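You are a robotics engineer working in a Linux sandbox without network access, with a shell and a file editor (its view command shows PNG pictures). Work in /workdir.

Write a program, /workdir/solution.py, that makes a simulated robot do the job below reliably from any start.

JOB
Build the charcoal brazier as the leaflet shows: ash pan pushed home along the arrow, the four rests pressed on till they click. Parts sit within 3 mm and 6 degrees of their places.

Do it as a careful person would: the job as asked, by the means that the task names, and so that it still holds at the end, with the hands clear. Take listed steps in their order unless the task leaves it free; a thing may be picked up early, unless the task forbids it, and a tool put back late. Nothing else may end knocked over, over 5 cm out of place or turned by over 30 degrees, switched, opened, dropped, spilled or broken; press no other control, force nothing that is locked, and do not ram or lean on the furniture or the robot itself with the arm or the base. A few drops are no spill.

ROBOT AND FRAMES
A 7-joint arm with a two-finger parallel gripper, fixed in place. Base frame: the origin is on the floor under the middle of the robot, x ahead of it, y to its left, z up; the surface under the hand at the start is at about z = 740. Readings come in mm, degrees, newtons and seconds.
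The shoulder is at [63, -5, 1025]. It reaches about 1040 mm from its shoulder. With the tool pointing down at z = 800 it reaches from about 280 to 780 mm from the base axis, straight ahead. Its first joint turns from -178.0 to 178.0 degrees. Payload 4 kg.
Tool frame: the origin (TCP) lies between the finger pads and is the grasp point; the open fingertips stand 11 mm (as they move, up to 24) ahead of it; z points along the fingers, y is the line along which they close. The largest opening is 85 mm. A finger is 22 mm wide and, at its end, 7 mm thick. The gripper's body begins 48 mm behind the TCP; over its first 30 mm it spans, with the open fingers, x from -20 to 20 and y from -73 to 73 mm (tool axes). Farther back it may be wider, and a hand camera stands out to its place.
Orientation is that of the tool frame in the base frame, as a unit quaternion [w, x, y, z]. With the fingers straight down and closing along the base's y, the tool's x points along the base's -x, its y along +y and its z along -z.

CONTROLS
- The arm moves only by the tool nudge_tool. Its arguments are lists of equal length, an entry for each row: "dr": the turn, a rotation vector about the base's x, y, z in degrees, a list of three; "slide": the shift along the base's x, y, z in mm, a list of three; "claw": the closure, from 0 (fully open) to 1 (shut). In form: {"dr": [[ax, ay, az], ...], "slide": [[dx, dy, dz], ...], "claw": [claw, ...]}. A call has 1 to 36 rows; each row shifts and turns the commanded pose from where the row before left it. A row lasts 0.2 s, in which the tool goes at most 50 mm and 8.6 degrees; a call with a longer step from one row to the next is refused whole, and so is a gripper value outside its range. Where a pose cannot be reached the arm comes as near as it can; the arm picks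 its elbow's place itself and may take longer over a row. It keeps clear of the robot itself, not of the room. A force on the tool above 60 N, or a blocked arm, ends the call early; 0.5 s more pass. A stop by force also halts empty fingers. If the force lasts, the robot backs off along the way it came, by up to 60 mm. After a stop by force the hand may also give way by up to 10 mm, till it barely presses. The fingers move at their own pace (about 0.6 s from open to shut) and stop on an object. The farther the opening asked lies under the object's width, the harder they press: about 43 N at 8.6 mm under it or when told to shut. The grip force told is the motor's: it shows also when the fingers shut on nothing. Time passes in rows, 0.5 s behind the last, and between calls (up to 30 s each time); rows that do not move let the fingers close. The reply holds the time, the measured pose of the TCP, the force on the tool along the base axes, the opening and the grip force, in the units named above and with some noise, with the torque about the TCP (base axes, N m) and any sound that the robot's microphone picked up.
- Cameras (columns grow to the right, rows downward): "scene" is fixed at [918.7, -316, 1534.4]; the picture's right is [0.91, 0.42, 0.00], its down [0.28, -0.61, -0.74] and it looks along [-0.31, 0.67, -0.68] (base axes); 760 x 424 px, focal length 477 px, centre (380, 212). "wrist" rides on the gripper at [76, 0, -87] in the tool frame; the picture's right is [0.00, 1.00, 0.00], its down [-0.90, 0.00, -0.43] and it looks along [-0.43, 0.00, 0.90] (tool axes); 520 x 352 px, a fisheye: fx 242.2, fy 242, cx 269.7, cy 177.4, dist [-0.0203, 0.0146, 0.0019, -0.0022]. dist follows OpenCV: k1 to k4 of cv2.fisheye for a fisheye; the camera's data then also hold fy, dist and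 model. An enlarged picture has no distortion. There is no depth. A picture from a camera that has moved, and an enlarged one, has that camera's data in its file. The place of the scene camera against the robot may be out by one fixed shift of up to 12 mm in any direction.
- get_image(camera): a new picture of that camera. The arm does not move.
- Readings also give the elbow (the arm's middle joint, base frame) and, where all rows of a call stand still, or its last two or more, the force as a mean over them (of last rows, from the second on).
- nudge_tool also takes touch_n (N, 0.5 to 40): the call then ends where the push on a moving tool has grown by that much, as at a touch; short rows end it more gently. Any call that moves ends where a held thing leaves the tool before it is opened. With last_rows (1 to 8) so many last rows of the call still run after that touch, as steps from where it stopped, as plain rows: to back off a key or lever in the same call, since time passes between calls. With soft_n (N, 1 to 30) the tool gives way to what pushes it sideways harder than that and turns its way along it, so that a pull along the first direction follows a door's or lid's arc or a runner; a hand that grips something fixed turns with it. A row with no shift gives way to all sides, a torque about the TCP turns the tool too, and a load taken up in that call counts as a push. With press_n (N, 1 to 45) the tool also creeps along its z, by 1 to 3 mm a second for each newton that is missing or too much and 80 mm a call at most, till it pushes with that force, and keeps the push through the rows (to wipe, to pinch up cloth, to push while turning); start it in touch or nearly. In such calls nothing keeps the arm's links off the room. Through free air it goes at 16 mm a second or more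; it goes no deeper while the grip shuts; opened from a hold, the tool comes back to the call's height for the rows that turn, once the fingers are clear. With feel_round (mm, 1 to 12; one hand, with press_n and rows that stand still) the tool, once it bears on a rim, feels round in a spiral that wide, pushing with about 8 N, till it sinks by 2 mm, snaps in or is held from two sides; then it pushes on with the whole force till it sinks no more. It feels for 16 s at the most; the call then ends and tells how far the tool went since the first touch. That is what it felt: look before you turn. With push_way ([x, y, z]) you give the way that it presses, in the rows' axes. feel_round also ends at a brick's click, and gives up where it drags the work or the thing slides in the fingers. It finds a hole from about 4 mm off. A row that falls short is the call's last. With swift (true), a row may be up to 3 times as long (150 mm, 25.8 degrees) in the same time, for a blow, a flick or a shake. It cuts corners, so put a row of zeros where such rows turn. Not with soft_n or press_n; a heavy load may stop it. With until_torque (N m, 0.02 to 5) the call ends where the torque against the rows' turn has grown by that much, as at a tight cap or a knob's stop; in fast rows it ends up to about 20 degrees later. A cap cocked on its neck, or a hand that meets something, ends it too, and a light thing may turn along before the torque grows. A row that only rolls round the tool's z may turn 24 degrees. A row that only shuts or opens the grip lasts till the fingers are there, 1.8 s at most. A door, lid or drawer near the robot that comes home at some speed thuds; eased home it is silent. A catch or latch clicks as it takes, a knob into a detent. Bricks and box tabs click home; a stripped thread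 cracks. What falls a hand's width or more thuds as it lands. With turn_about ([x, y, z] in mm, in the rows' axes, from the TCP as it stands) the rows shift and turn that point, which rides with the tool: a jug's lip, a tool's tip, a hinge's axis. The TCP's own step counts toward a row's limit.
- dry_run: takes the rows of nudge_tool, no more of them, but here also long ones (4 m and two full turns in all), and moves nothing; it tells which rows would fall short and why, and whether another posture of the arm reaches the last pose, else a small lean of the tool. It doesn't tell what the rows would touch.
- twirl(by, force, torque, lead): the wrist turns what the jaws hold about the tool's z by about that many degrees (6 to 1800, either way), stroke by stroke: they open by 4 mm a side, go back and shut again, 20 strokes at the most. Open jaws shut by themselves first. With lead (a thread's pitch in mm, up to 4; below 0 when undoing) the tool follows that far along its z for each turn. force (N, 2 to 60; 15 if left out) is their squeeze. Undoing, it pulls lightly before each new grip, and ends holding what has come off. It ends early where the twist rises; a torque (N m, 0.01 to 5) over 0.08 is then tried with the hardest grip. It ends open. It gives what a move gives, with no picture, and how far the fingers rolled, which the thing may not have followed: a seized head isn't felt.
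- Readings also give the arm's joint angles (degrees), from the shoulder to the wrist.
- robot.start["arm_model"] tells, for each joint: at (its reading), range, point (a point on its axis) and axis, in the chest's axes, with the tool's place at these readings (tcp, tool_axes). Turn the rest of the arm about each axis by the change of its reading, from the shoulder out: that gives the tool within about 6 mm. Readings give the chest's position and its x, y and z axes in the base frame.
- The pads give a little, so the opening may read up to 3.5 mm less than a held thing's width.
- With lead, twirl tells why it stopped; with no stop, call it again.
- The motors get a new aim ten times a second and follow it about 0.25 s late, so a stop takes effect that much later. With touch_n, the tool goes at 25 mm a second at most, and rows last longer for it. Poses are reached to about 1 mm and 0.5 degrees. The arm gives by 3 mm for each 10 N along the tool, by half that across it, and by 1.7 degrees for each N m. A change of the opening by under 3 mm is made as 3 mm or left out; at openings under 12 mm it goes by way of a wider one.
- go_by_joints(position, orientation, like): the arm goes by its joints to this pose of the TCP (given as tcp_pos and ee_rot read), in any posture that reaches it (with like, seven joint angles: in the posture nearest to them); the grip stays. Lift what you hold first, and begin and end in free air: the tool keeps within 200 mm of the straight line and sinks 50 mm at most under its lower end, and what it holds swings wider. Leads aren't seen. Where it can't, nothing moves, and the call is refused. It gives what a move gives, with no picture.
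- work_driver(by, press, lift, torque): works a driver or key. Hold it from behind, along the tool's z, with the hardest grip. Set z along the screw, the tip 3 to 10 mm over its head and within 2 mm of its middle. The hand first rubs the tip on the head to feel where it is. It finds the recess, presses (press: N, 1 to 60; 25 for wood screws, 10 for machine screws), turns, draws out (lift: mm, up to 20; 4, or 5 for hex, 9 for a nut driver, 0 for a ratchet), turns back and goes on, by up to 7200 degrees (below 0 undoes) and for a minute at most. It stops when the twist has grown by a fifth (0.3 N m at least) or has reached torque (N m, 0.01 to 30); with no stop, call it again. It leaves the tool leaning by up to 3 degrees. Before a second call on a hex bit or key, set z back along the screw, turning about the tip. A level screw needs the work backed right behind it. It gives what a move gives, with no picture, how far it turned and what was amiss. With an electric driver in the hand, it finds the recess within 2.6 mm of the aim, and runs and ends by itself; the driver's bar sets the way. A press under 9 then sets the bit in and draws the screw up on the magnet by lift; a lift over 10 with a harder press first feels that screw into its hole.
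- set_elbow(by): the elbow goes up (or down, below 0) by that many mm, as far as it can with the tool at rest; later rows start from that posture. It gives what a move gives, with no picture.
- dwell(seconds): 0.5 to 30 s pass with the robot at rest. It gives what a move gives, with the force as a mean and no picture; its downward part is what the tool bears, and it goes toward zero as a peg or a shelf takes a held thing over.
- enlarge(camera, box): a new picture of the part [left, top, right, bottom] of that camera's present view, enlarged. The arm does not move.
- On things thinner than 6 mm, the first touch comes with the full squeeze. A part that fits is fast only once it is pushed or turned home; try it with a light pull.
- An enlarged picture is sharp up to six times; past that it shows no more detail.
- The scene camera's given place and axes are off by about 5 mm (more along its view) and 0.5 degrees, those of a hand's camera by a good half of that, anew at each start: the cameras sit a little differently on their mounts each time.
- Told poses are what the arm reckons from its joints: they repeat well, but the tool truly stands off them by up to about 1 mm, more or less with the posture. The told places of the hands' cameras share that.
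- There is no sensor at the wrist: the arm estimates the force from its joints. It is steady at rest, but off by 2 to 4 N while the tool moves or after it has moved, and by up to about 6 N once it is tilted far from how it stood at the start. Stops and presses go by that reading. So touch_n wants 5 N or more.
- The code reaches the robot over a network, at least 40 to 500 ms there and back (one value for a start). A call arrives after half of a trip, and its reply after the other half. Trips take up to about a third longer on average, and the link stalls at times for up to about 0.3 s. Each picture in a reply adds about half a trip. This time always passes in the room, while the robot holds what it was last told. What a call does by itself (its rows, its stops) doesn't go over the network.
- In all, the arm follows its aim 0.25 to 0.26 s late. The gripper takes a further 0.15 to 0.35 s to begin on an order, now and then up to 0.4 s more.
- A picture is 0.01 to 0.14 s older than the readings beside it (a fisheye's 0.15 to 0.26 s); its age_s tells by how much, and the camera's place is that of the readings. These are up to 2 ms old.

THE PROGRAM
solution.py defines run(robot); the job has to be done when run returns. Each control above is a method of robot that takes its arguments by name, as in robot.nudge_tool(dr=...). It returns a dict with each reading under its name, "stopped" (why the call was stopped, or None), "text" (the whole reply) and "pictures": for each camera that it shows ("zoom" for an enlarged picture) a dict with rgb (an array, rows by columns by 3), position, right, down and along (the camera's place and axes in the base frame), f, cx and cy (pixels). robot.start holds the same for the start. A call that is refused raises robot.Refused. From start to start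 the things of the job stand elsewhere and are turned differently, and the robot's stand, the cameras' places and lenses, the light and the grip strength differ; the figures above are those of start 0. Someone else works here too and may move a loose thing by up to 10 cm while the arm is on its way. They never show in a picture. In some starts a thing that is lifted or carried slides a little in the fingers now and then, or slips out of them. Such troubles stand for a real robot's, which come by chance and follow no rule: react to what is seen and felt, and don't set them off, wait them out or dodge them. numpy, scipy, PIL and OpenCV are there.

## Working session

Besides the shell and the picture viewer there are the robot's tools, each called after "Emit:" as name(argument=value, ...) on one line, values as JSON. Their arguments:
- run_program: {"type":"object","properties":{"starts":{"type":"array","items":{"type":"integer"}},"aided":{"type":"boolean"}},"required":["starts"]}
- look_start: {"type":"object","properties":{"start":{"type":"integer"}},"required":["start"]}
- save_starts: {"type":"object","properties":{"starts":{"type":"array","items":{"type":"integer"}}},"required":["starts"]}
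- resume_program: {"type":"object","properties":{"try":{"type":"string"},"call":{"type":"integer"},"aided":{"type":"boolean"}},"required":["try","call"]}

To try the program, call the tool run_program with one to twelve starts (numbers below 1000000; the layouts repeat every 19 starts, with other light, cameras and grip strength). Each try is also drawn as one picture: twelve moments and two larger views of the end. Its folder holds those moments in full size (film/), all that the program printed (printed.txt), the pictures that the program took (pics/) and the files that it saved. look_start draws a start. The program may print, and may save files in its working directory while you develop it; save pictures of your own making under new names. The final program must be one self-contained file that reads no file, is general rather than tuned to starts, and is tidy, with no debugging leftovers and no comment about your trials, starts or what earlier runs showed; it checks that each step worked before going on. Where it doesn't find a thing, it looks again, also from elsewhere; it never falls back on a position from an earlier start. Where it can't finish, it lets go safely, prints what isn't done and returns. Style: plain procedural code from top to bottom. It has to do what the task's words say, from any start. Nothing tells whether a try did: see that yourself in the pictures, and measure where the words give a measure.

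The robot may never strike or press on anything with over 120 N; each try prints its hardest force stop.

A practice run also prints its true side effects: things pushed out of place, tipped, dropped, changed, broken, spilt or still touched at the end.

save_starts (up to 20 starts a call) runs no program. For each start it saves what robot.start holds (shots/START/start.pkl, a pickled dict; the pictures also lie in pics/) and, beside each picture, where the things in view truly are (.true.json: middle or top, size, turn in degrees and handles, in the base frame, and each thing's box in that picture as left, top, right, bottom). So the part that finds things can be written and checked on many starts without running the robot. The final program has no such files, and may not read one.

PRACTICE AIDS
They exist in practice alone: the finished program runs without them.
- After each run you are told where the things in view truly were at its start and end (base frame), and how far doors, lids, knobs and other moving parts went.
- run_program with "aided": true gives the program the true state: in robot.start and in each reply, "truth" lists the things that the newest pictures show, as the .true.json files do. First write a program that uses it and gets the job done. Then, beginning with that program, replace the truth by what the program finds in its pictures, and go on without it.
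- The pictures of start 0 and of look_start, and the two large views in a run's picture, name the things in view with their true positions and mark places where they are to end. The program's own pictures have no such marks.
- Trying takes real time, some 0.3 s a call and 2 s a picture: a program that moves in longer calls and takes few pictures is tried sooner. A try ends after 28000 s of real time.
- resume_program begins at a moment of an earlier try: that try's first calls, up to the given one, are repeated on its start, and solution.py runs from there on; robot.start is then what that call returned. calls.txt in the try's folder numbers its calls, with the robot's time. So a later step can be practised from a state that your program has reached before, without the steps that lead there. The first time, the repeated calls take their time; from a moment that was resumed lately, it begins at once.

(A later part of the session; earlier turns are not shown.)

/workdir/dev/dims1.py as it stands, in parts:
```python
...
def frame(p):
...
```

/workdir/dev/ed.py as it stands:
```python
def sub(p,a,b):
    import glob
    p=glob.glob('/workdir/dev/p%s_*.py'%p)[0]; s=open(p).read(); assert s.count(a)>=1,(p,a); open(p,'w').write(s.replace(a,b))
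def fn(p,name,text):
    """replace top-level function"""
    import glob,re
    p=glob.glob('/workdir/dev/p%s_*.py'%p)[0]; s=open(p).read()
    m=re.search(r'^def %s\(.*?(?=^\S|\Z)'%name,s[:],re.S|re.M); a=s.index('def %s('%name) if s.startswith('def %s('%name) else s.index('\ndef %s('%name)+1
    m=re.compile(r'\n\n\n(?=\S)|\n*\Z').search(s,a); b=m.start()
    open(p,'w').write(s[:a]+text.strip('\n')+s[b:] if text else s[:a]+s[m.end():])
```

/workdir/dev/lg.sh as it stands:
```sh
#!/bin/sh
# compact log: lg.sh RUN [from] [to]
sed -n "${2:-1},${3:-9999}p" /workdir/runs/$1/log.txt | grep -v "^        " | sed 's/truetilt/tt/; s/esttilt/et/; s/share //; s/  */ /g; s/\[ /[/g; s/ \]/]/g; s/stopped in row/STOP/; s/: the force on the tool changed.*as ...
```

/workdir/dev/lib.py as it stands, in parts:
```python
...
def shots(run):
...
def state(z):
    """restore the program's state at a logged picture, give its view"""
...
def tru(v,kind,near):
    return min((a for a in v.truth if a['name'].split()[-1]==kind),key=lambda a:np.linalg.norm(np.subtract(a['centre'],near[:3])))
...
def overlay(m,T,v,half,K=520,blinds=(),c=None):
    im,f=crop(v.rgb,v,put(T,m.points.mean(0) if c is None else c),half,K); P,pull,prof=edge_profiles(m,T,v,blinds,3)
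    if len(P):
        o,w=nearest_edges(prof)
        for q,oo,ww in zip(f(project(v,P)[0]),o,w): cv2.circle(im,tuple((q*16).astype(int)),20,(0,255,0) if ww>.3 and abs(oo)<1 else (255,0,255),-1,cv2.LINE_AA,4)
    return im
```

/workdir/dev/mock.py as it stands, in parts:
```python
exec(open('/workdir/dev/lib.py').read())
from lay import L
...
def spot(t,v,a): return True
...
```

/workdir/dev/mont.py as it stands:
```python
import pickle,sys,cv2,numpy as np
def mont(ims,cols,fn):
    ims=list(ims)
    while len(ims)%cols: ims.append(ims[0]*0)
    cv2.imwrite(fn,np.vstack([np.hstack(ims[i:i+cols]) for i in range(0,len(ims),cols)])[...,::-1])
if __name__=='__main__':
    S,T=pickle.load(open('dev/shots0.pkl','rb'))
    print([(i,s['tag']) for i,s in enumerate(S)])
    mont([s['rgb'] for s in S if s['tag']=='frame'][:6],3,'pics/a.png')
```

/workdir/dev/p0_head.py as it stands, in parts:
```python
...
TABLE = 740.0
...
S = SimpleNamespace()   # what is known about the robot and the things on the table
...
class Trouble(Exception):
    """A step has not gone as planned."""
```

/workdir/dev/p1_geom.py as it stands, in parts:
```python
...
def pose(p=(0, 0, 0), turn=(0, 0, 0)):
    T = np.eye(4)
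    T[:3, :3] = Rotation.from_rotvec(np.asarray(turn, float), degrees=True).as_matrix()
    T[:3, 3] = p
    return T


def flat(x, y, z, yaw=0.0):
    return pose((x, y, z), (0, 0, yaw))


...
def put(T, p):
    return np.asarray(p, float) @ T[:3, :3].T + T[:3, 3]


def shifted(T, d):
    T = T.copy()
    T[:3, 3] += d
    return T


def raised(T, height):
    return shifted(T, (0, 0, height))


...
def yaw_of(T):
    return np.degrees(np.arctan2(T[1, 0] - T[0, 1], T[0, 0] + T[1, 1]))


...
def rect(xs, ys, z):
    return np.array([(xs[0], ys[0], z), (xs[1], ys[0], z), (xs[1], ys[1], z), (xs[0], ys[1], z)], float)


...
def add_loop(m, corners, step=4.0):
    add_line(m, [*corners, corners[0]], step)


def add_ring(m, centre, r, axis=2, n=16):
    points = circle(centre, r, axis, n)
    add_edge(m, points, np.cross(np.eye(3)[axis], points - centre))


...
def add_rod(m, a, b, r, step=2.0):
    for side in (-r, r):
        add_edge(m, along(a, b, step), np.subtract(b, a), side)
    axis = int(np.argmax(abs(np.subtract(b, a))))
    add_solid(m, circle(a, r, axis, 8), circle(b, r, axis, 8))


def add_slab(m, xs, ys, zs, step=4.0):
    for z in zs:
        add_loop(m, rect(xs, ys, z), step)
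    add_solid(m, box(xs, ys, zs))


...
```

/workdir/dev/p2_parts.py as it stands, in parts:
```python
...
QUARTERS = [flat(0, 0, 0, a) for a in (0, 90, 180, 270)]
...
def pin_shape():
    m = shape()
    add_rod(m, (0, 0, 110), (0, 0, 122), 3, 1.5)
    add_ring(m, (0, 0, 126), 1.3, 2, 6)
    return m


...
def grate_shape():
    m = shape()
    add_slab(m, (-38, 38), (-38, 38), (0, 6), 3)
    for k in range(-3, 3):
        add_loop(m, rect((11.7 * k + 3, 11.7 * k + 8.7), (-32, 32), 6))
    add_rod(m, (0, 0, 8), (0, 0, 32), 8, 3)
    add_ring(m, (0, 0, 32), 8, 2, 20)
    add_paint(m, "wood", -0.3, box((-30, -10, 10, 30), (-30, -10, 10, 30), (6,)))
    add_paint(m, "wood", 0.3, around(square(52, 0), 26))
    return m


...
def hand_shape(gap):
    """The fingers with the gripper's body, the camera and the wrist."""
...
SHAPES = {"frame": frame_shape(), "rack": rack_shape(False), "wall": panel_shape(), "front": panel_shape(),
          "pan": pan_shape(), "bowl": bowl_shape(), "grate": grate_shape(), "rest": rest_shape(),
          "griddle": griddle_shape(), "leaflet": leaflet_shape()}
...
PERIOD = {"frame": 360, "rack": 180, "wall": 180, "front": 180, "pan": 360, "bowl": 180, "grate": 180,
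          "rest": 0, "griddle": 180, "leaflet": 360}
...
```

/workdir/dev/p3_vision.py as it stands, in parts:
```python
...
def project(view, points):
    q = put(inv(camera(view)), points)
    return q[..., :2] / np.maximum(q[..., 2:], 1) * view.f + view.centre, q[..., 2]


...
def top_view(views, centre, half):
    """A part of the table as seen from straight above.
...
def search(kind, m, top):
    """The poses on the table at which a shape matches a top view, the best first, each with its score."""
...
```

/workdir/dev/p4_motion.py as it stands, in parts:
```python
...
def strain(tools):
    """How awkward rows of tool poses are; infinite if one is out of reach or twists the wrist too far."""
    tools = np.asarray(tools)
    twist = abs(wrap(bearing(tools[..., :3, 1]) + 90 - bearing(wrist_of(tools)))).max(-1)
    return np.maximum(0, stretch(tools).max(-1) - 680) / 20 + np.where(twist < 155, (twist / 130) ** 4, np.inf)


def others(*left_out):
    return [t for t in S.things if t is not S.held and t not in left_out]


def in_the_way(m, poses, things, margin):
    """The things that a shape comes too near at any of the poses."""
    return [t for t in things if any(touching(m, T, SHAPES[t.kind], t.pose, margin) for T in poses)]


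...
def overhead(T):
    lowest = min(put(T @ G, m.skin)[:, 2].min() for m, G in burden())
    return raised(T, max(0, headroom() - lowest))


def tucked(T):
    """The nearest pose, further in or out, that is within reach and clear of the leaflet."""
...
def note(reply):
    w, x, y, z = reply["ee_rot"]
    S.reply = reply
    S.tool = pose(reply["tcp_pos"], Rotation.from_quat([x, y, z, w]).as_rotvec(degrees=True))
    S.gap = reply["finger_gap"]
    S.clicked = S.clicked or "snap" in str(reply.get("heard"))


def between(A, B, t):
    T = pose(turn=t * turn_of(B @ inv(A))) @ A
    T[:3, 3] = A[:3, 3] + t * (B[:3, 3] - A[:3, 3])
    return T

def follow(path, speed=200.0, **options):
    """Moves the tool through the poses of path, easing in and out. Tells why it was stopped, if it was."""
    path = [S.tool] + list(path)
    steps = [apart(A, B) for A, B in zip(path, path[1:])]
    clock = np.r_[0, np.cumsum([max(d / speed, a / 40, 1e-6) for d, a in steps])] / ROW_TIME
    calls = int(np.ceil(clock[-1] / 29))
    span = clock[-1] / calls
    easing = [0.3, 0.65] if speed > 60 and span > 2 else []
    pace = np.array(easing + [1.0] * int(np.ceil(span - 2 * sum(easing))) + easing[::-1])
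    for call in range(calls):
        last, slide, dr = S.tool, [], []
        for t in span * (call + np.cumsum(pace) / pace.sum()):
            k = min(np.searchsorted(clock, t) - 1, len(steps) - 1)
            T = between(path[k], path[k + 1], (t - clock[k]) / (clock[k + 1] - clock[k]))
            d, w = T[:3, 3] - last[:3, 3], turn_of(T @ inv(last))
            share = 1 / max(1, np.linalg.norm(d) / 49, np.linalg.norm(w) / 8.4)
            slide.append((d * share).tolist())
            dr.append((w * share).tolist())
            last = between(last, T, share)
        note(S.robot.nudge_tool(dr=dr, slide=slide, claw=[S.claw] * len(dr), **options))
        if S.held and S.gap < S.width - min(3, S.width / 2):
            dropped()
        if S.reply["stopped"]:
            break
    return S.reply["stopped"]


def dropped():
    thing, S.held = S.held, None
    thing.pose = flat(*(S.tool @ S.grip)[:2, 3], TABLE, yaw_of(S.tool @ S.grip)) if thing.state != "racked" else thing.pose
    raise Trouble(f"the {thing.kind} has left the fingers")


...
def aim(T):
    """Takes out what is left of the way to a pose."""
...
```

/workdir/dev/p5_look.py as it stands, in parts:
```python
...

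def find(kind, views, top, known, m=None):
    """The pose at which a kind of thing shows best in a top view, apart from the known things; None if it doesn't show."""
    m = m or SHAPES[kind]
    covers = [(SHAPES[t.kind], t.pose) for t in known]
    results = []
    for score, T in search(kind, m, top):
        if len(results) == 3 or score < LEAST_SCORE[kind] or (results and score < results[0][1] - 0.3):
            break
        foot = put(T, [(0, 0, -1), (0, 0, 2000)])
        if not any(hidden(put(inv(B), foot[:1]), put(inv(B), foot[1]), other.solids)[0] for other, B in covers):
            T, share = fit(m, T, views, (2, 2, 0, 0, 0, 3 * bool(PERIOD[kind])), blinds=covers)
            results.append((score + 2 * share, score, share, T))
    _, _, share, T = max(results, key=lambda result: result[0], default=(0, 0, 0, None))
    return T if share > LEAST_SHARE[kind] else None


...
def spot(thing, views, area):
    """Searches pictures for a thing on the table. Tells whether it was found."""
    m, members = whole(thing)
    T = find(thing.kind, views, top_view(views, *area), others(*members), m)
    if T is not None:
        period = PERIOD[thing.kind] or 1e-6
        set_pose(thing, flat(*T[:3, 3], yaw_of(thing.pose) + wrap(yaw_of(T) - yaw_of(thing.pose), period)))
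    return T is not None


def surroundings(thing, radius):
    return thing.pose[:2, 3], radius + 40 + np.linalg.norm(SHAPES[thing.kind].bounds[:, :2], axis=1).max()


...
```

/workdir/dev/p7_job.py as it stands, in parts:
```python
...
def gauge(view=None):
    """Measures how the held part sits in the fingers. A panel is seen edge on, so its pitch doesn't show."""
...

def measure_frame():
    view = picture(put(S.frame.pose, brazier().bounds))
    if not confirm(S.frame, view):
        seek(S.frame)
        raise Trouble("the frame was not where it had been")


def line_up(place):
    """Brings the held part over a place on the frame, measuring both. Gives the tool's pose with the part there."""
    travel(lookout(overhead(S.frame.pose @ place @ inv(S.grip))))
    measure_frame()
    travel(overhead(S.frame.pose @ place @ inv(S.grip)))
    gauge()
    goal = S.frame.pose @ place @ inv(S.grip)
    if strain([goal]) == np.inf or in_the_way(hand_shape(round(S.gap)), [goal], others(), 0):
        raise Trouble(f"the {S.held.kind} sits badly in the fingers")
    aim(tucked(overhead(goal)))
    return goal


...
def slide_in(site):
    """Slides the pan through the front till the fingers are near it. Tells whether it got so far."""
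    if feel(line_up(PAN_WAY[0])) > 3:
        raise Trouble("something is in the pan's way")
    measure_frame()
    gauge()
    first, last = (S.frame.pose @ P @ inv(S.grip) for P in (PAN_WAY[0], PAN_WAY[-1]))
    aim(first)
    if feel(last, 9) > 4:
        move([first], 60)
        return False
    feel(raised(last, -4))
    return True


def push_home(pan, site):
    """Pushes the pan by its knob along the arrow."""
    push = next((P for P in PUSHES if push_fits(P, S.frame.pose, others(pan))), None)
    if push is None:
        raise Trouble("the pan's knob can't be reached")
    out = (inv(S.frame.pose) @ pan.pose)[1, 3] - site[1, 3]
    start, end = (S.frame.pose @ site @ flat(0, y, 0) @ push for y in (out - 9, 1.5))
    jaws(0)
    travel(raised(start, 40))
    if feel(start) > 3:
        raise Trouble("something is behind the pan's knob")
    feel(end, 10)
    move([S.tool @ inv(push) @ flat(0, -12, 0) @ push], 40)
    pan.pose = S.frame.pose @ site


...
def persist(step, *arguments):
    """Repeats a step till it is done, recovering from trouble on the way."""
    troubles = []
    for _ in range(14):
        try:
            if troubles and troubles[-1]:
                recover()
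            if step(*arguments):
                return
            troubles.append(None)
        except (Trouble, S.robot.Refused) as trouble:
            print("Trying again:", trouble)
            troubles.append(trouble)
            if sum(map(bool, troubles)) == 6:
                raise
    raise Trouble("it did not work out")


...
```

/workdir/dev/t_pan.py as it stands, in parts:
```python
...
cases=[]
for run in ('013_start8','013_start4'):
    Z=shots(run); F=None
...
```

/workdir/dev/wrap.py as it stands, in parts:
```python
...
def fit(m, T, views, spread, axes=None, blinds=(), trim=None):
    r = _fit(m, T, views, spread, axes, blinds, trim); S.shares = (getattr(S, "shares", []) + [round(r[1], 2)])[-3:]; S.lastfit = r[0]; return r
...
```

```bash
cd /workdir; dev/lg.sh 015_start42 1 330 | grep -v "confirm \(rest\|wall\|front\|griddle\).*True" | cut -c1-150 | sed -n 1,215p
```

```text
 40 take_stock 
 40 install ======== wall #24
 53 confirm frame True pic8 [0.82, 0.86, 0.93] err [-0.7 -1.5 -2.] yaw 0.3 tt 0 et 0.0
 53 confirm pan True pic8 [0.88] err [-1.2 -2.4 0.5] yaw 0.5 tt 0 et 0.0
 53 shift frame lifts=False 25mm 45deg blockers []
 71 spot frame True pic9 [0.96] err [-0.2 -1.4 -2.] yaw 0.1 tt 0 et 0.0
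 72 #34 rows 9 tcp [544.7 276.8 849.] F [-0.7 0. 0.6] gap 44.3 touch 13.0 
 75 feel short 0.2
 77 grasp frame True gap 20.1 lean 0 j7 36
 77 #36 rows 15 tcp [487.6 314.9 848.3] F [-2.4 -8.1 1.3] gap 22.9 touch 28 
 84 seek #38
 88 spot frame True pic10 [0.96] err [-0.5 -1.7 -2.] yaw 0.1 tt 0 et 0.0
 88 install ======== wall #42
 97 #49 rows 8 tcp [229.3 412.8 831.] F [-0.1 0.4 0.2] gap 22.3 touch 13.0 
 100 feel short -0.6
 101 grasp wall True gap 1.9 lean 0 j7 75
 103 gauge pic12 [0.81, 0.86] moved [-0.3 0.1 0.7 0. -0.2 0.] err [-0.6 -1. -0.9] yaw 0.2 tt 0 et 0.1 TRUEoff [-0.1 1.2 -0.2]
 103 line_up #53
 111 confirm frame True pic13 [0.97] err [-0.2 -1.5 -2.] yaw 0.3 tt 0 et 0.0
 113 gauge pic14 [0.95, 0.87] moved [-0.3 0.2 1.4 0.2 -0.2 0.] err [-0.1 -0.3 -1.6] yaw -0.1 tt 0 et 0.2 TRUEoff [-0.1 -0.2 -0.2]
 114 #62 rows 27 tcp [484.3 479. 841.3] F [-0.6 -0.5 2.3] gap 1.9 touch 13.0 
 121 feel short 1.2
 128 confirm frame True pic15 [0.95] err [-0.1 -1.6 -2.] yaw 0.2 tt 0 et 0.0
 128 sits True pic15 [1.0] off [-0.5 0.4 1.1 -0.2 -0.1 -0.1] | err [-0. -1.6 1.1] yaw 0.1 tt 0 et 0.2
 128 install ======== wall #68
 136 #75 rows 8 tcp [257.9 441.2 831.] F [-0.8 0.5 0.4] gap 22.0 touch 13.0 
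 138 feel short -0.9
 139 grasp wall True gap 1.9 lean 0 j7 74
 142 gauge pic17 [0.71, 0.77] moved [0.1 0.1 0. -0.1 0.1 -0.] err [-0. -0.7 -0.3] yaw 0.2 tt 0 et 0.1 TRUEoff [0.7 0.7 -0.3]
 142 line_up #79
 147 confirm frame True pic18 [0.85] err [-0.5 -1.1 -2.] yaw 0.1 tt 0 et 0.0
 150 gauge pic19 [0.73, 0.91] moved [0.2 0.1 7.2 0.2 0.1 0.] err [-0.6 -1. -0.6] yaw 0.0 tt 0 et 0.3 TRUEoff [0.8 1. 6.6]
 151 #88 rows 27 tcp [452.4 378.5 848.2] F [-1.7 0.2 3.3] gap 1.9 touch 13.0 
 157 feel short 2.1
 164 confirm frame True pic20 [0.94] err [-0.6 -0.8 -2.] yaw 0.2 tt 0 et 0.0
 164 sits True pic20 [1.0] off [-0.2 -0.6 1.3 0.2 -0. 0.] | err [-0.5 -1. 1.3] yaw 0.2 tt 0 et 0.2
 164 install ======== wall #94
 171 #101 rows 9 tcp [289.4 465.5 834.4] F [-0.4 0.7 1.7] gap 22.0 touch 13.0 
 173 feel short 0.5
 175 grasp wall True gap 1.9 lean 24 j7 106
 177 gauge pic22 [0.96, 0.97] moved [0.4 0.3 1.4 -1.5 0. -0.6] err [0.1 0.1 -0.5] yaw 0.0 tt 0 et 1.7 TRUEoff [0.6 1.3 0.9]
 177 line_up #105
 183 confirm frame True pic23 [0.8] err [0.4 -1.4 -2.] yaw 0.2 tt 0 et 0.0
 186 gauge pic24 [0.92, 0.94] moved [0.6 0.3 1.3 -1.4 -0.1 -0.6] err [1.1 0.4 -0.5] yaw -0.2 tt 2 et 0.4 TRUEoff [0.9 0.3 0.9]
 187 #115 rows 27 tcp [583.1 439.1 853.5] F [-0.8 1. 0.] gap 1.9 touch 13.0 STOP 26 touch much 
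 193 feel short 11.1
 193 line_up #115
 198 confirm frame True pic25 [0.88] err [-0.2 -1.2 -2.] yaw 0.4 tt 0 et 0.0
 201 gauge pic26 [0.98, 0.97] moved [0.4 0.3 1.2 -1.5 0.1 -0.6] err [0.7 0.2 -0.9] yaw 0.1 tt 1 et 0.3 TRUEoff [1. 0.7 0.4]
 202 #125 rows 27 tcp [585.9 438.1 855.7] F [-0.8 0.5 0.1] gap 1.9 touch 13.0 STOP 26 touch much 
 208 feel short 13.8
 208 line_up #125
 212 confirm frame True pic27 [0.91] err [0.3 -0.8 -2.] yaw 0.1 tt 0 et 0.0
 215 gauge pic28 [0.97, 0.98] moved [0.5 0.3 1. -1.5 -0.1 -0.6] err [0.6 0.2 -0.] yaw 0.0 tt 1 et 0.6 TRUEoff [0.6 0.8 1.]
 216 #135 rows 27 tcp [586.2 441.2 844.6] F [-2.2 -1.2 -0.3] gap 1.9 touch 13.0 STOP 27 touch much 
 223 feel short 2.9
 230 confirm frame True pic29 [0.94] err [-0.6 -0.8 -2.] yaw 0.2 tt 0 et 0.0
 230 sits False pic29 [0.91] off [-0.3 7.9 1.1 -0.4 0.5 -0.1] | err [0.1 -1.2 1.1] yaw 0.1 tt 0 et 0.7
 230 install ======== wall #141
 236 #148 rows 8 tcp [585.7 438.5 843.7] F [-0.9 1.7 1.7] gap 22.0 touch 13.0 
 239 feel short 0.2
 240 grasp wall True gap 1.9 lean 36 j7 105
 242 gauge pic31 [0.95, 0.98] moved [0.2 0.2 1.1 -1.2 -0.1 -0.7] err [0.4 0.1 -1.4] yaw -0.1 tt 0 et 1.8 TRUEoff [1.1 0.8 0.]
 242 line_up #152
 247 confirm frame True pic32 [0.91] err [-0.6 -1.2 -2.] yaw 0.3 tt 0 et 0.0
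 249 gauge pic33 [0.98, 0.97] moved [0.2 0.3 0.9 -1.3 0. -0.9] err [0.2 0.6 -0.7] yaw 0.5 tt 1 et 0.4 TRUEoff [0.3 1. 0.1]
 250 #161 rows 27 tcp [593.6 441.7 843.5] F [1.1 2.1 4.2] gap 2.5 touch 13.0 
 256 feel short 1.9
 264 confirm frame True pic34 [0.94] err [-0.8 -0.6 -2.] yaw 0.2 tt 0 et 0.0
 264 sits True pic34 [1.0] off [-0.4 0.6 1.1 -0.1 -0. 0.] | err [-1.1 -0.9 1.1] yaw 0.2 tt 0 et 0.1
 264 install ======== front #167
 272 #174 rows 9 tcp [201. 385. 832.2] F [-0.6 0.5 0.] gap 22.0 touch 13.0 
 274 feel short 0.7
 276 grasp front True gap 1.9 lean 0 j7 71
 278 gauge pic36 [0.8, 0.81] moved [-0.2 0.1 0.4 -0. 0. 0.2] err [0.2 -0.7 -0.2] yaw 0.0 tt 0 et 0.2 TRUEoff [0.5 0.4 0.2]
 278 line_up #178
 285 confirm frame True pic37 [0.94] err [-1. -1. -2.] yaw 0.1 tt 0 et 0.0
 288 gauge pic38 [0.66, 0.89] moved [-0.4 0.2 7.3 0.6 0.1 0.] err [-0.9 -0.2 -3.3] yaw 0.3 tt 0 et 0.4 TRUEoff [0.5 0. 4.]
 289 #187 rows 27 tcp [558.5 347.2 846.2] F [-0.6 -1.1 3.] gap 1.9 touch 13.0 
 295 feel short 0.3
 302 confirm frame True pic39 [0.87] err [-1.2 -1.5 -2.] yaw 0.1 tt 0 et 0.0
 302 sits True pic39 [0.95] off [0.1 0.3 1.1 0.1 -0.1 0.2] | err [-1.1 -0.5 1.1] yaw 0.3 tt 0 et 0.1
 302 install ======== pan #193
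 305 confirm frame True pic40 [0.9] err [-1.7 -0.6 -2.] yaw 0.1 tt 0 et 0.0
 305 confirm pan True pic40 [0.76] err [-1.7 -1.5 0.5] yaw 0.4 tt 0 et 0.0
 309 confirm pan True pic41 [0.99] err [-1.5 -1.5 0.5] yaw 0.5 tt 0 et 0.0
 309 confirm grate True pic41 [0.97] err [-0.9 0.1 0.] yaw 0.6 tt 0 et 0.0
 315 spot pan True pic42 [0.82, 0.36] err [-0.6 -1.4 0.5] yaw 0.5 tt 0 et 0.0
 317 #206 rows 8 tcp [474.4 212.4 772.2] F [0.9 -0.2 1.3] gap 22.0 touch 13.0 
 319 feel short 0.2
 320 grasp pan True gap 2.8 lean 8 j7 36
 322 gauge pic43 [0.76, 0.76] moved [-0.3 0.2 0.8 -0.2 -0.1 0.1] err [-0.9 -1.5 -0.3] yaw 0.1 tt 0 et 0.3 TRUEoff [1.4 -0.1 0.4]
 322 line_up #210
 330 confirm frame True pic44 [0.88] err [-1. -1.1 -2.] yaw 0.3 tt 0 et 0.0
 333 gauge pic45 [0.86, 0.84] moved [-0.6 0.1 2.1 -0.7 2.7 -0.3] err [-0.9 -0.4 0.4] yaw 0.4 tt 3 et 3.0 TRUEoff [0.2 -0.5 4.1]
 335 #220 rows 26 tcp [574.5 227. 794.6] F [-0.5 0.6 -1.7] gap 2.8 touch 13.0 
 341 feel short 0.3
 342 confirm frame True pic46 [0.63] err [1.2 -3.6 -2.] yaw -0.8 tt 0 et 0.0
 344 gauge pic47 [0.86, 0.86] moved [-0.7 0.2 2. -0.6 2.7 -0.1] err [-1.9 -0.2 0.] yaw 0.5 tt 1 et 0.1 TRUEoff [0.8 -1.3 3.5]
 346 #227 rows 17 tcp [535.1 298.9 794.4] F [-0.2 0.5 -0.7] gap 2.8 touch 9 
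 350 feel short -0.1
 350 #228 rows 1 tcp [535. 298.2 791.7] F [0.1 0.7 1.4] gap 2.8 touch 13.0 
 351 feel short 1.3
 354 push_home #230
 365 #235 rows 8 tcp [607.1 250.8 796.8] F [-1.3 0.4 1.] gap 0.0 touch 13.0 
 367 feel short 0.2
 367 #236 rows 13 tcp [579.1 304.7 795.5] F [0.2 0. 0.6] gap 0.0 touch 10 
 370 feel short 1.0
 376 confirm frame True pic48 [0.88] err [-0.8 -1.1 -2.] yaw 0.3 tt 0 et 0.0
 376 sits False pic48 [0.96] off [-0.3 -2.8 -1.2 0.8 0.8 -1.2] | err [-1.2 -0.4 -0.7] yaw 0.2 tt 0 et 1.2
 376 install ======== pan #241
 376 push_home #241
 381 #245 rows 9 tcp [586.1 296.9 796.2] F [-1.3 0.3 1.1] gap 0.0 touch 13.0 
 383 feel short 0.5
 383 #246 rows 3 tcp [580.1 308.5 796.1] F [1.1 -0.9 0.9] gap 0.0 touch 10 
 384 feel short 0.8
 390 confirm frame True pic49 [0.85] err [-0.9 -1.2 -2.] yaw 0.4 tt 0 et 0.0
 390 sits True pic49 [0.96] off [-0.4 -0.1 -1.9 1.4 0.5 -0.5] | err [-0.6 -0.5 -1.4] yaw -0.1 tt 0 et 1.5
 390 install ======== bowl #251
 395 confirm frame True pic50 [0.83] err [-0.2 -1.5 -2.] yaw 0.2 tt 0 et 0.0
 395 confirm bowl True pic50 [0.88] err [-0.9 -2.2 -0.] yaw 0.1 tt 0 et 0.0
 402 spot bowl True pic51 [0.91] err [-0.5 -1. -0.] yaw 0.0 tt 0 et 0.0
 403 #261 rows 9 tcp [432.7 576.2 815.5] F [0. 0.2 0.2] gap 23.9 touch 13.0 
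 405 feel short -2.0
 407 grasp bowl True gap 4.0 lean 0 j7 100
 409 gauge pic52 [0.75, 0.75] moved [0.3 0.5 -0.9 0.8 0.1 -0.1] err [-0.4 -0.1 -1.3] yaw 0.2 tt 1 et 1.3 TRUEoff [0.1 0.1 -1.]
 409 line_up #265
 415 confirm frame True pic53 [0.75] err [-0.9 -0.9 -2.] yaw 0.3 tt 0 et 0.0
 419 gauge pic54 [0.72, 0.72] moved [0.3 0.5 -0.8 0.9 0.1 -0.1] err [0.1 -0.2 -1.] yaw 0.2 tt 0 et 0.4 TRUEoff [0.7 -0.2 -0.4]
 420 #274 rows 19 tcp [447. 371.4 877.] F [-1.4 0.1 3.6] gap 4.0 touch 13.0 
 424 feel short 3.2
 431 confirm frame True pic55 [0.85] err [-0.6 -1.3 -2.] yaw 0.2 tt 0 et 0.0
 431 sits True pic55 [0.84] off [-1.1 -0.4 0.2 -0.1 -0. -0.1] | err [-0.4 -1.1 -0.8] yaw 0.2 tt 0 et 0.1
 431 install ======== grate #279
 435 confirm grate True pic56 [0.97] err [-1.2 -0.9 0.] yaw 0.5 tt 0 et 0.0
 443 spot grate True pic57 [0.66] err [5.5 -0.7 -0.] yaw 0.5 tt 0 et 0.0
 445 #289 rows 8 tcp [552.6 85.3 773.] F [-0.5 0. 0.9] gap 38.1 touch 13.0 
 447 feel short -0.1
 448 grasp grate True gap 16.1 lean 0 j7 14
 451 gauge pic58 [0.26, 0.19] moved [0. 0. 0. 0. 0. 0.] err [4. 1.1 30.4] yaw 0.5 tt 0 et 0.3 TRUEoff [-3.9 1. 30.4]
 451 !! install #293 the grate has slid too far in the fingers
 451 recover #293
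 451 set_down #293
 451 #294 rows 7 tcp [552.3 85.3 805.6] F [-0.4 0.4 0.1] gap 0.0 touch None STOP 1: the held thing left the tool; the commande 
 452 !! move #294 the grate has left the fingers
 452 recover #294
 455 install ======== grate #296
 458 confirm grate True pic59 [0.74] err [4.5 4.5 -0.] yaw 0.4 tt 0 et 0.0
 464 spot grate True pic60 [0.66] err [5. -0.6 -0.] yaw 0.5 tt 0 et 0.0
 465 #306 rows 9 tcp [553.2 83.5 772.8] F [0.2 0. -0.6] gap 38.1 touch 13.0 
 468 feel short 0.0
 469 grasp grate True gap 16.1 lean 0 j7 14
 471 gauge pic61 [0.55, 0.65] moved [-0.5 0.5 1.2 0.3 0.3 0.3] err [5.2 -0.1 -0.8] yaw 0.3 tt 0 et 0.6 TRUEoff [-5.7 0.3 0.4]
 471 line_up #310
 477 confirm frame True pic62 [0.67] err [-1.4 -1.8 -2.] yaw 0.1 tt 0 et 0.0
 481 gauge pic63 [0.62, 0.73] moved [-6.2 0.5 1. 0.4 -0.1 0.3] err [-0.2 -1.3 -0.7] yaw 0.0 tt 1 et 0.8 TRUEoff [-5.4 -0.7 0.3]
 482 #319 rows 19 tcp [528.3 415.8 836.8] F [-0.9 -1.3 4.7] gap 16.1 touch 13.0 
 486 feel short 3.5
 494 confirm frame True pic64 [0.77] err [-1.7 -2.4 -2.] yaw 0.2 tt 0 et 0.0
 494 sits True pic64 [0.98] off [0.4 0.5 -1.1 -0. 0.1 0.2] | err [-0.6 -1.8 -2.1] yaw 0.3 tt 0 et 0.1
 494 install ======== rest #325
 506 spot rest True pic66 [0.92] err [-0.7 -1.4 -1.2] yaw 0.0 tt 0 et 0.0
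 507 #335 rows 9 tcp [359.6 298.6 768.7] F [-1.9 1. 0.2] gap 44.0 touch 13.0 
 509 feel short 0.2
 511 grasp rest True gap 25.7 lean 12 j7 47
 514 gauge pic67 [0.93, 0.93] moved [-0.5 0.2 -0. -0.1 -0. -0.2] err [-1.3 -1.6 -1.4] yaw 0.0 tt 0 et 0.2 TRUEoff [1.8 0.5 -1.]
 520 confirm frame True pic68 [0.89] err [-1.7 -1.6 -2.] yaw 0.2 tt 0 et 0.0
 523 gauge pic69 [0.92, 0.93] moved [-0.1 0.2 -0.4 -0.1 -0.3 -0.1] err [0.2 -1.3 -1.] yaw 0.0 tt 0 et 0.2 TRUEoff [1. -0.7 -1.2]
 523 !! find_pin #346 a pin is not where it should be
 523 recover #346
 523 set_down #346
 528 #349 rows 7 tcp [360.3 298.3 768.8] F [-0.6 0. 2.8] gap 25.7 touch 13.0 
 530 feel short 1.6
 535 install ======== rest #352
 544 spot rest True pic71 [0.88] err [-1.2 -1.5 -1.3] yaw 0.0 tt 0 et 0.0
 545 #362 rows 8 tcp [360.5 298.2 768.5] F [-0.7 0.2 0.7] gap 44.0 touch 13.0 
 547 feel short 0.2
 549 grasp rest True gap 25.7 lean 12 j7 50
 551 gauge pic72 [0.94, 0.95] moved [-0.1 0.1 -0.5 -0.3 -0. -0.] err [-1.1 -0.8 -1.2] yaw -0.0 tt 0 et 0.2 TRUEoff [1.3 0.7 -1.4]
 557 confirm frame True pic73 [0.9] err [-1.7 -1.5 -2.] yaw 0.1 tt 0 et 0.0
 560 gauge pic74 [0.91, 0.91] moved [0.1 0.2 -0.8 -0.3 -0.2 -0.1] err [-0.7 -0.7 -0.5] yaw 0.0 tt 0 et 0.4 TRUEoff [1.2 0.5 -1.1]
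 560 !! find_pin #373 a pin is not where it should be
 560 recover #373
 560 set_down #373
 565 #376 rows 7 tcp [360.5 297.9 768.6] F [0. -0.7 4.9] gap 25.7 touch 13.0 
 567 feel short 2.4
 573 install ======== rest #379
 582 spot rest True pic76 [0.89] err [-0.9 -0.8 -1.3] yaw 0.0 tt 0 et 0.0
 583 #389 rows 9 tcp [360.4 297.8 767.6] F [-0.8 0.9 1.4] gap 44.0 touch 13.0 
 585 feel short -0.5
 587 grasp rest True gap 25.7 lean 12 j7 49
 589 gauge pic77 [0.91, 0.91] moved [0.3 0.2 -1.4 -0.1 -0.2 -0.] err [-1.2 -0.6 -1.2] yaw 0.0 tt 0 et 0.2 TRUEoff [1.6 0.9 -2.4]
 595 confirm frame True pic78 [0.9] err [-1.5 -1.6 -2.] yaw 0.2 tt 0 et 0.0
 599 gauge pic79 [0.9, 0.91] moved [0.5 0.2 0.2 -0.1 -1.3 -0.1] err [-0.6 -1.4 -0.9] yaw -0.0 tt 0 et 0.7 TRUEoff [1.8 0. -0.4]
 599 !! find_pin #400 a pin is not where it should be
 599 recover #400
 599 set_down #400
 605 #403 rows 7 tcp [360.5 296. 769.3] F [-0.4 0.7 3.6] gap 25.1 touch 13.0 
 607 feel short 1.9
 612 install ======== rest #406
 621 spot rest True pic81 [0.91] err [-0.7 -1.5 -1.2] yaw 0.0 tt 0 et 0.0
 622 #416 rows 9 tcp [361. 297. 769.] F [-0.2 0.4 0.9] gap 44.3 touch 13.0 
 625 feel short 0.8
 627 grasp rest True gap 25.1 lean 12 j7 53
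 629 gauge pic82 [0.87, 0.88] moved [-0.1 0.1 0.3 -0.2 0.1 0.] err [-0.5 -0.7 -1.] yaw 0.0 tt 0 et 0.2 TRUEoff [0.9 0.3 -0.5]
 635 confirm frame True pic83 [0.9] err [-1.4 -1.8 -2.] yaw 0.0 tt 0 et 0.0
 638 gauge pic84 [0.89, 0.9] moved [0.2 0.2 -0.1 -0.3 -0.2 -0.1] err [0.2 -0.7 -0.9] yaw -0.0 tt 1 et 0.1 TRUEoff [0.9 -0.3 -0.9]
 638 !! find_pin #427 a pin is not where it should be
 638 recover #427
 638 set_down #427
 643 #430 rows 7 tcp [359.9 297.3 769.1] F [-1.4 1.8 2.4] gap 25.1 touch 13.0 
 645 feel short 1.6
 650 install ======== rest #433
 653 confirm frame True pic85 [0.0, 0.81] err [-1.6 -1.4 -2.] yaw 0.4 tt 0 et 0.0
 660 spot rest True pic86 [0.89] err [-0.2 -1. -1.2] yaw 0.0 tt 0 et 0.0
```

```bash
cd /workdir; export OMP_NUM_THREADS=1 OPENBLAS_NUM_THREADS=1; cat > /tmp/v.py <<'E'
exec(open('/workdir/dev/lib.py').read())
Z=shots('015_start42')
ims=[]
for i in (57,58,61,67,68,69):
    v=state(Z[i]); ims.append(v.rgb)
    if i==69:
        for Q in QUARTERS: print(project(v,put(S.frame.pose@Q,(75,75,126))))
    if i==57:
        t=[t for t in S.things if t.kind=='grate'][0]; a=tru(v,'grate',t.pose[:3,3]); print(a,t.pose[:2,3])
        for s,T in search('grate',SHAPES['grate'],top_view([v],*surroundings(t,30)))[:3]: print(s,T[:2,3],yaw_of(T))
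        print(fit(SHAPES['grate'],t.pose,[v],(2,2,0,0,0,3)))
mont(ims,3,'/tmp/a.png')
E
python /tmp/v.py
```

```text
{'name': 'fire grate', 'centre': [547.0, 86.0, 756.0], 'size': [76.0, 76.0, 32.0], 'yaw': -1.0, 'tilt': 0, 'foot_top_z': [740.0, 772.0]} [545.82  85.15]
0.8376420140266418 [551.08  84.41] 0.0
0.6609341502189636 [575.08  84.41] 0.0
0.37053778767585754 [554.08  45.41] 15.65217399597168
(array([[  1.  ,   0.01,  -0.  , 546.68],
       [ -0.01,   1.  ,   0.  ,  85.6 ],
       [  0.  ,  -0.  ,   1.  , 740.  ],
       [  0.  ,   0.  ,   0.  ,   1.  ]]), 0.7927184104919434)
(array([256.26, 179.48]), array(154.82))
(array([ 35.23, 559.61]), array(184.6))
(array([403.62, 727.77]), array(201.28))
(array([667.12, 413.81]), array(171.5))
```

View /tmp/a.png

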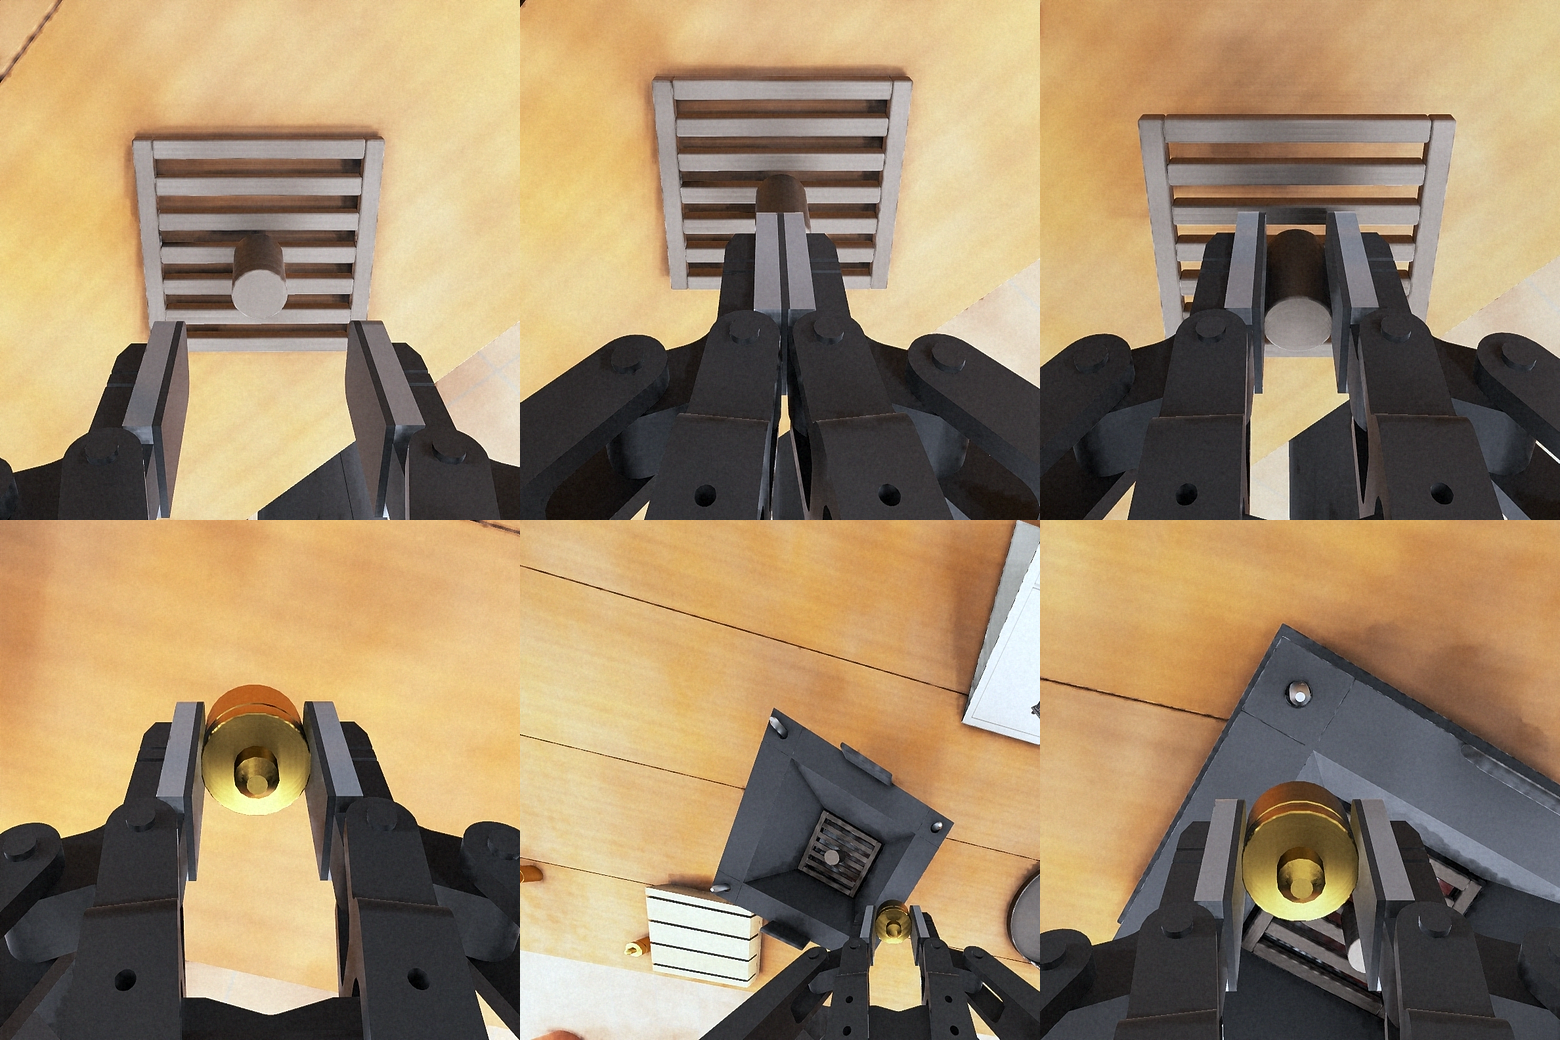

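```bash
cd /workdir; export OMP_NUM_THREADS=1 OPENBLAS_NUM_THREADS=1; cat > /tmp/e.py <<'E'
import sys; sys.path.insert(0,'/workdir/dev')
from ed import *
sub(2,'''    add_rod(m, (0, 0, 110), (0, 0, 122), 3, 1.5)
    add_ring(m, (0, 0, 126), 1.3, 2, 6)
''','''    add_rod(m, (0, 0, 110), (0, 0, 122), 3, 1.5)
    add_ring(m, (0, 0, 122.5), 3, 2, 12)
    add_ring(m, (0, 0, 126), 1.4, 2, 10)
''')
sub(2,'''    add_slab(m, (-38, 38), (-38, 38), (0, 6), 3)
    for k in range(-3, 3):
        add_loop(m, rect((11.7 * k + 3, 11.7 * k + 8.7), (-32, 32), 6))
    add_rod(m, (0, 0, 8), (0, 0, 32), 8, 3)
    add_ring(m, (0, 0, 32), 8, 2, 20)
''','''    add_slab(m, (-38, 38), (-38, 38), (0, 6), 2.5)
    for k in range(-3, 3):
        add_loop(m, rect((11.7 * k + 3, 11.7 * k + 8.7), (-32, 32), 6), 7)
    add_rod(m, (0, 0, 8), (0, 0, 32), 8, 3)
    add_ring(m, (0, 0, 32), 8, 2, 40)
''')
sub(4,'''    S.clicked = S.clicked or "snap" in str(reply.get("heard"))
''','''    S.clicked = S.clicked or "snap" in str(reply.get("heard"))
    if S.held and S.gap < S.width - min(3, S.width / 2):
        thing, S.held, T = S.held, None, S.tool @ S.grip
        if thing.state != "racked":
            thing.pose, thing.state = flat(*T[:2, 3], TABLE, yaw_of(T)), "loose"
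        raise Trouble(f"the {thing.kind} has left the fingers")
''')
sub(4,'''        if S.held and S.gap < S.width - min(3, S.width / 2):
            dropped()
''','')
fn(4,'dropped','')
sub(5,'''def find(kind, views, top, known, m=None):''','''def find(kind, views, top, known, m=None, guess=None):''')
sub(5,'''            T, share = fit(m, T, views, (2, 2, 0, 0, 0, 3 * bool(PERIOD[kind])), blinds=covers)
            results.append((score + 2 * share, score, share, T))
''','''            for start in [T] + [guess] * (guess is not None and np.linalg.norm((T - guess)[:2, 3]) < 8):
                T, share = fit(m, start, views, (2.5, 2.5, 0, 0, 0, 3 * bool(PERIOD[kind])), blinds=covers)
                results.append((score + 2 * share, score, share, T))
''')
sub(5,"len(results) == 3","len(results) >= 4")
sub(5,"others(*members), m)","others(*members), m, thing.pose)")
sub(7,'''    if strain([goal]) == np.inf or in_the_way(hand_shape(round(S.gap)), [goal], others(), 0):
        raise Trouble(f"the {S.held.kind} sits badly in the fingers")
    aim(tucked(overhead(goal)))
''','''    entry = raised(goal, max(25, 136 - place[2, 3]))
    if strain([entry, goal]) == np.inf or in_the_way(hand_shape(round(S.gap)), [entry, goal], others(), 0):
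        raise Trouble(f"the {S.held.kind} sits badly in the fingers")
    aim(entry)
''')
sub(7,'''    measure_frame()
    gauge()
    first, last''','''    gauge()
    first, last''')
sub(7,"(out - 9, 1.5)","(out - 9, 3)")
sub(7,"== 6:","== 8:")
sub(7,"for _ in range(14)","for _ in range(18)")
E
python /tmp/e.py
cat > /tmp/v.py <<'E'
exec(open('/workdir/dev/lib.py').read())
ims=[]
for run in ('013_start8','015_start42'):
  Z=shots(run); F=None
  for i,z in enumerate(Z):
    for a in z['truth']:
        if 'frame' in a['name']: F=flat(*a['centre'][:2],740,a['yaw'])
    if run[2]=='5' and i in (57,60):
        v=state(z); t=[t for t in S.things if t.kind=='grate'][0]; a=tru(v,'grate',t.pose[:3,3]); 
        for d in (0,3,5.5): T,sh=fit(SHAPES['grate'],flat(547+d,86,740,-1),[v],(2.5,2.5,0,0,0,3)); print('grate',d,T[:2,3],sh)
        spot(t,[v],surroundings(t,30)); print(t.pose[:2,3])
    if z['held']!='rest' or z['f']<450: continue
    v=state(z); R=S.tool@S.grip
    pins=[F@Q@flat(75,75,0) for Q in QUARTERS]; Pn=min(pins,key=lambda P:np.linalg.norm((P-R)[:2,3]))
    if np.linalg.norm((Pn-R)[:2,3])>45: continue
    U,sh=fit(SHAPES['rest'],R,[v],(2,.7,2,1,2,1),axes=S.tool); a=tru(v,'rest',R[:3,3])
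    out=[]
    for d in ((2,2),(-3,1),(0,-3)):
        T,s2=fit(pin_shape(),shifted(Pn,(*d,0)),[v],(2,2,0,0,0,0),blinds=[(SHAPES['rest'],U)]); out.append(np.r_[(T-Pn)[:2,3],s2])
    print(run,i,'h',round(R[2,3]-866),'rest err',put(U,(0,0,16.5))-a['centre'],round(sh,2),'pin',*out)
    if run[2]=='5' or len(ims)<3: ims.append(overlay(pin_shape(),T,v,9,400,[(SHAPES['rest'],U)]))
mont(ims[:8],4,'/tmp/a.png')
E
python /tmp/v.py
```

```text
Traceback (most recent call last):
  File "/tmp/v.py", line 1, in <module>
    exec(open('/workdir/dev/lib.py').read())
    ~~~~^^^^^^^^^^^^^^^^^^^^^^^^^^^^^^^^^^^^
  File "<string>", line 47, in <module>
  File "SRC", line 776, in note
AttributeError: 'types.SimpleNamespace' object has no attribute 'held'
```

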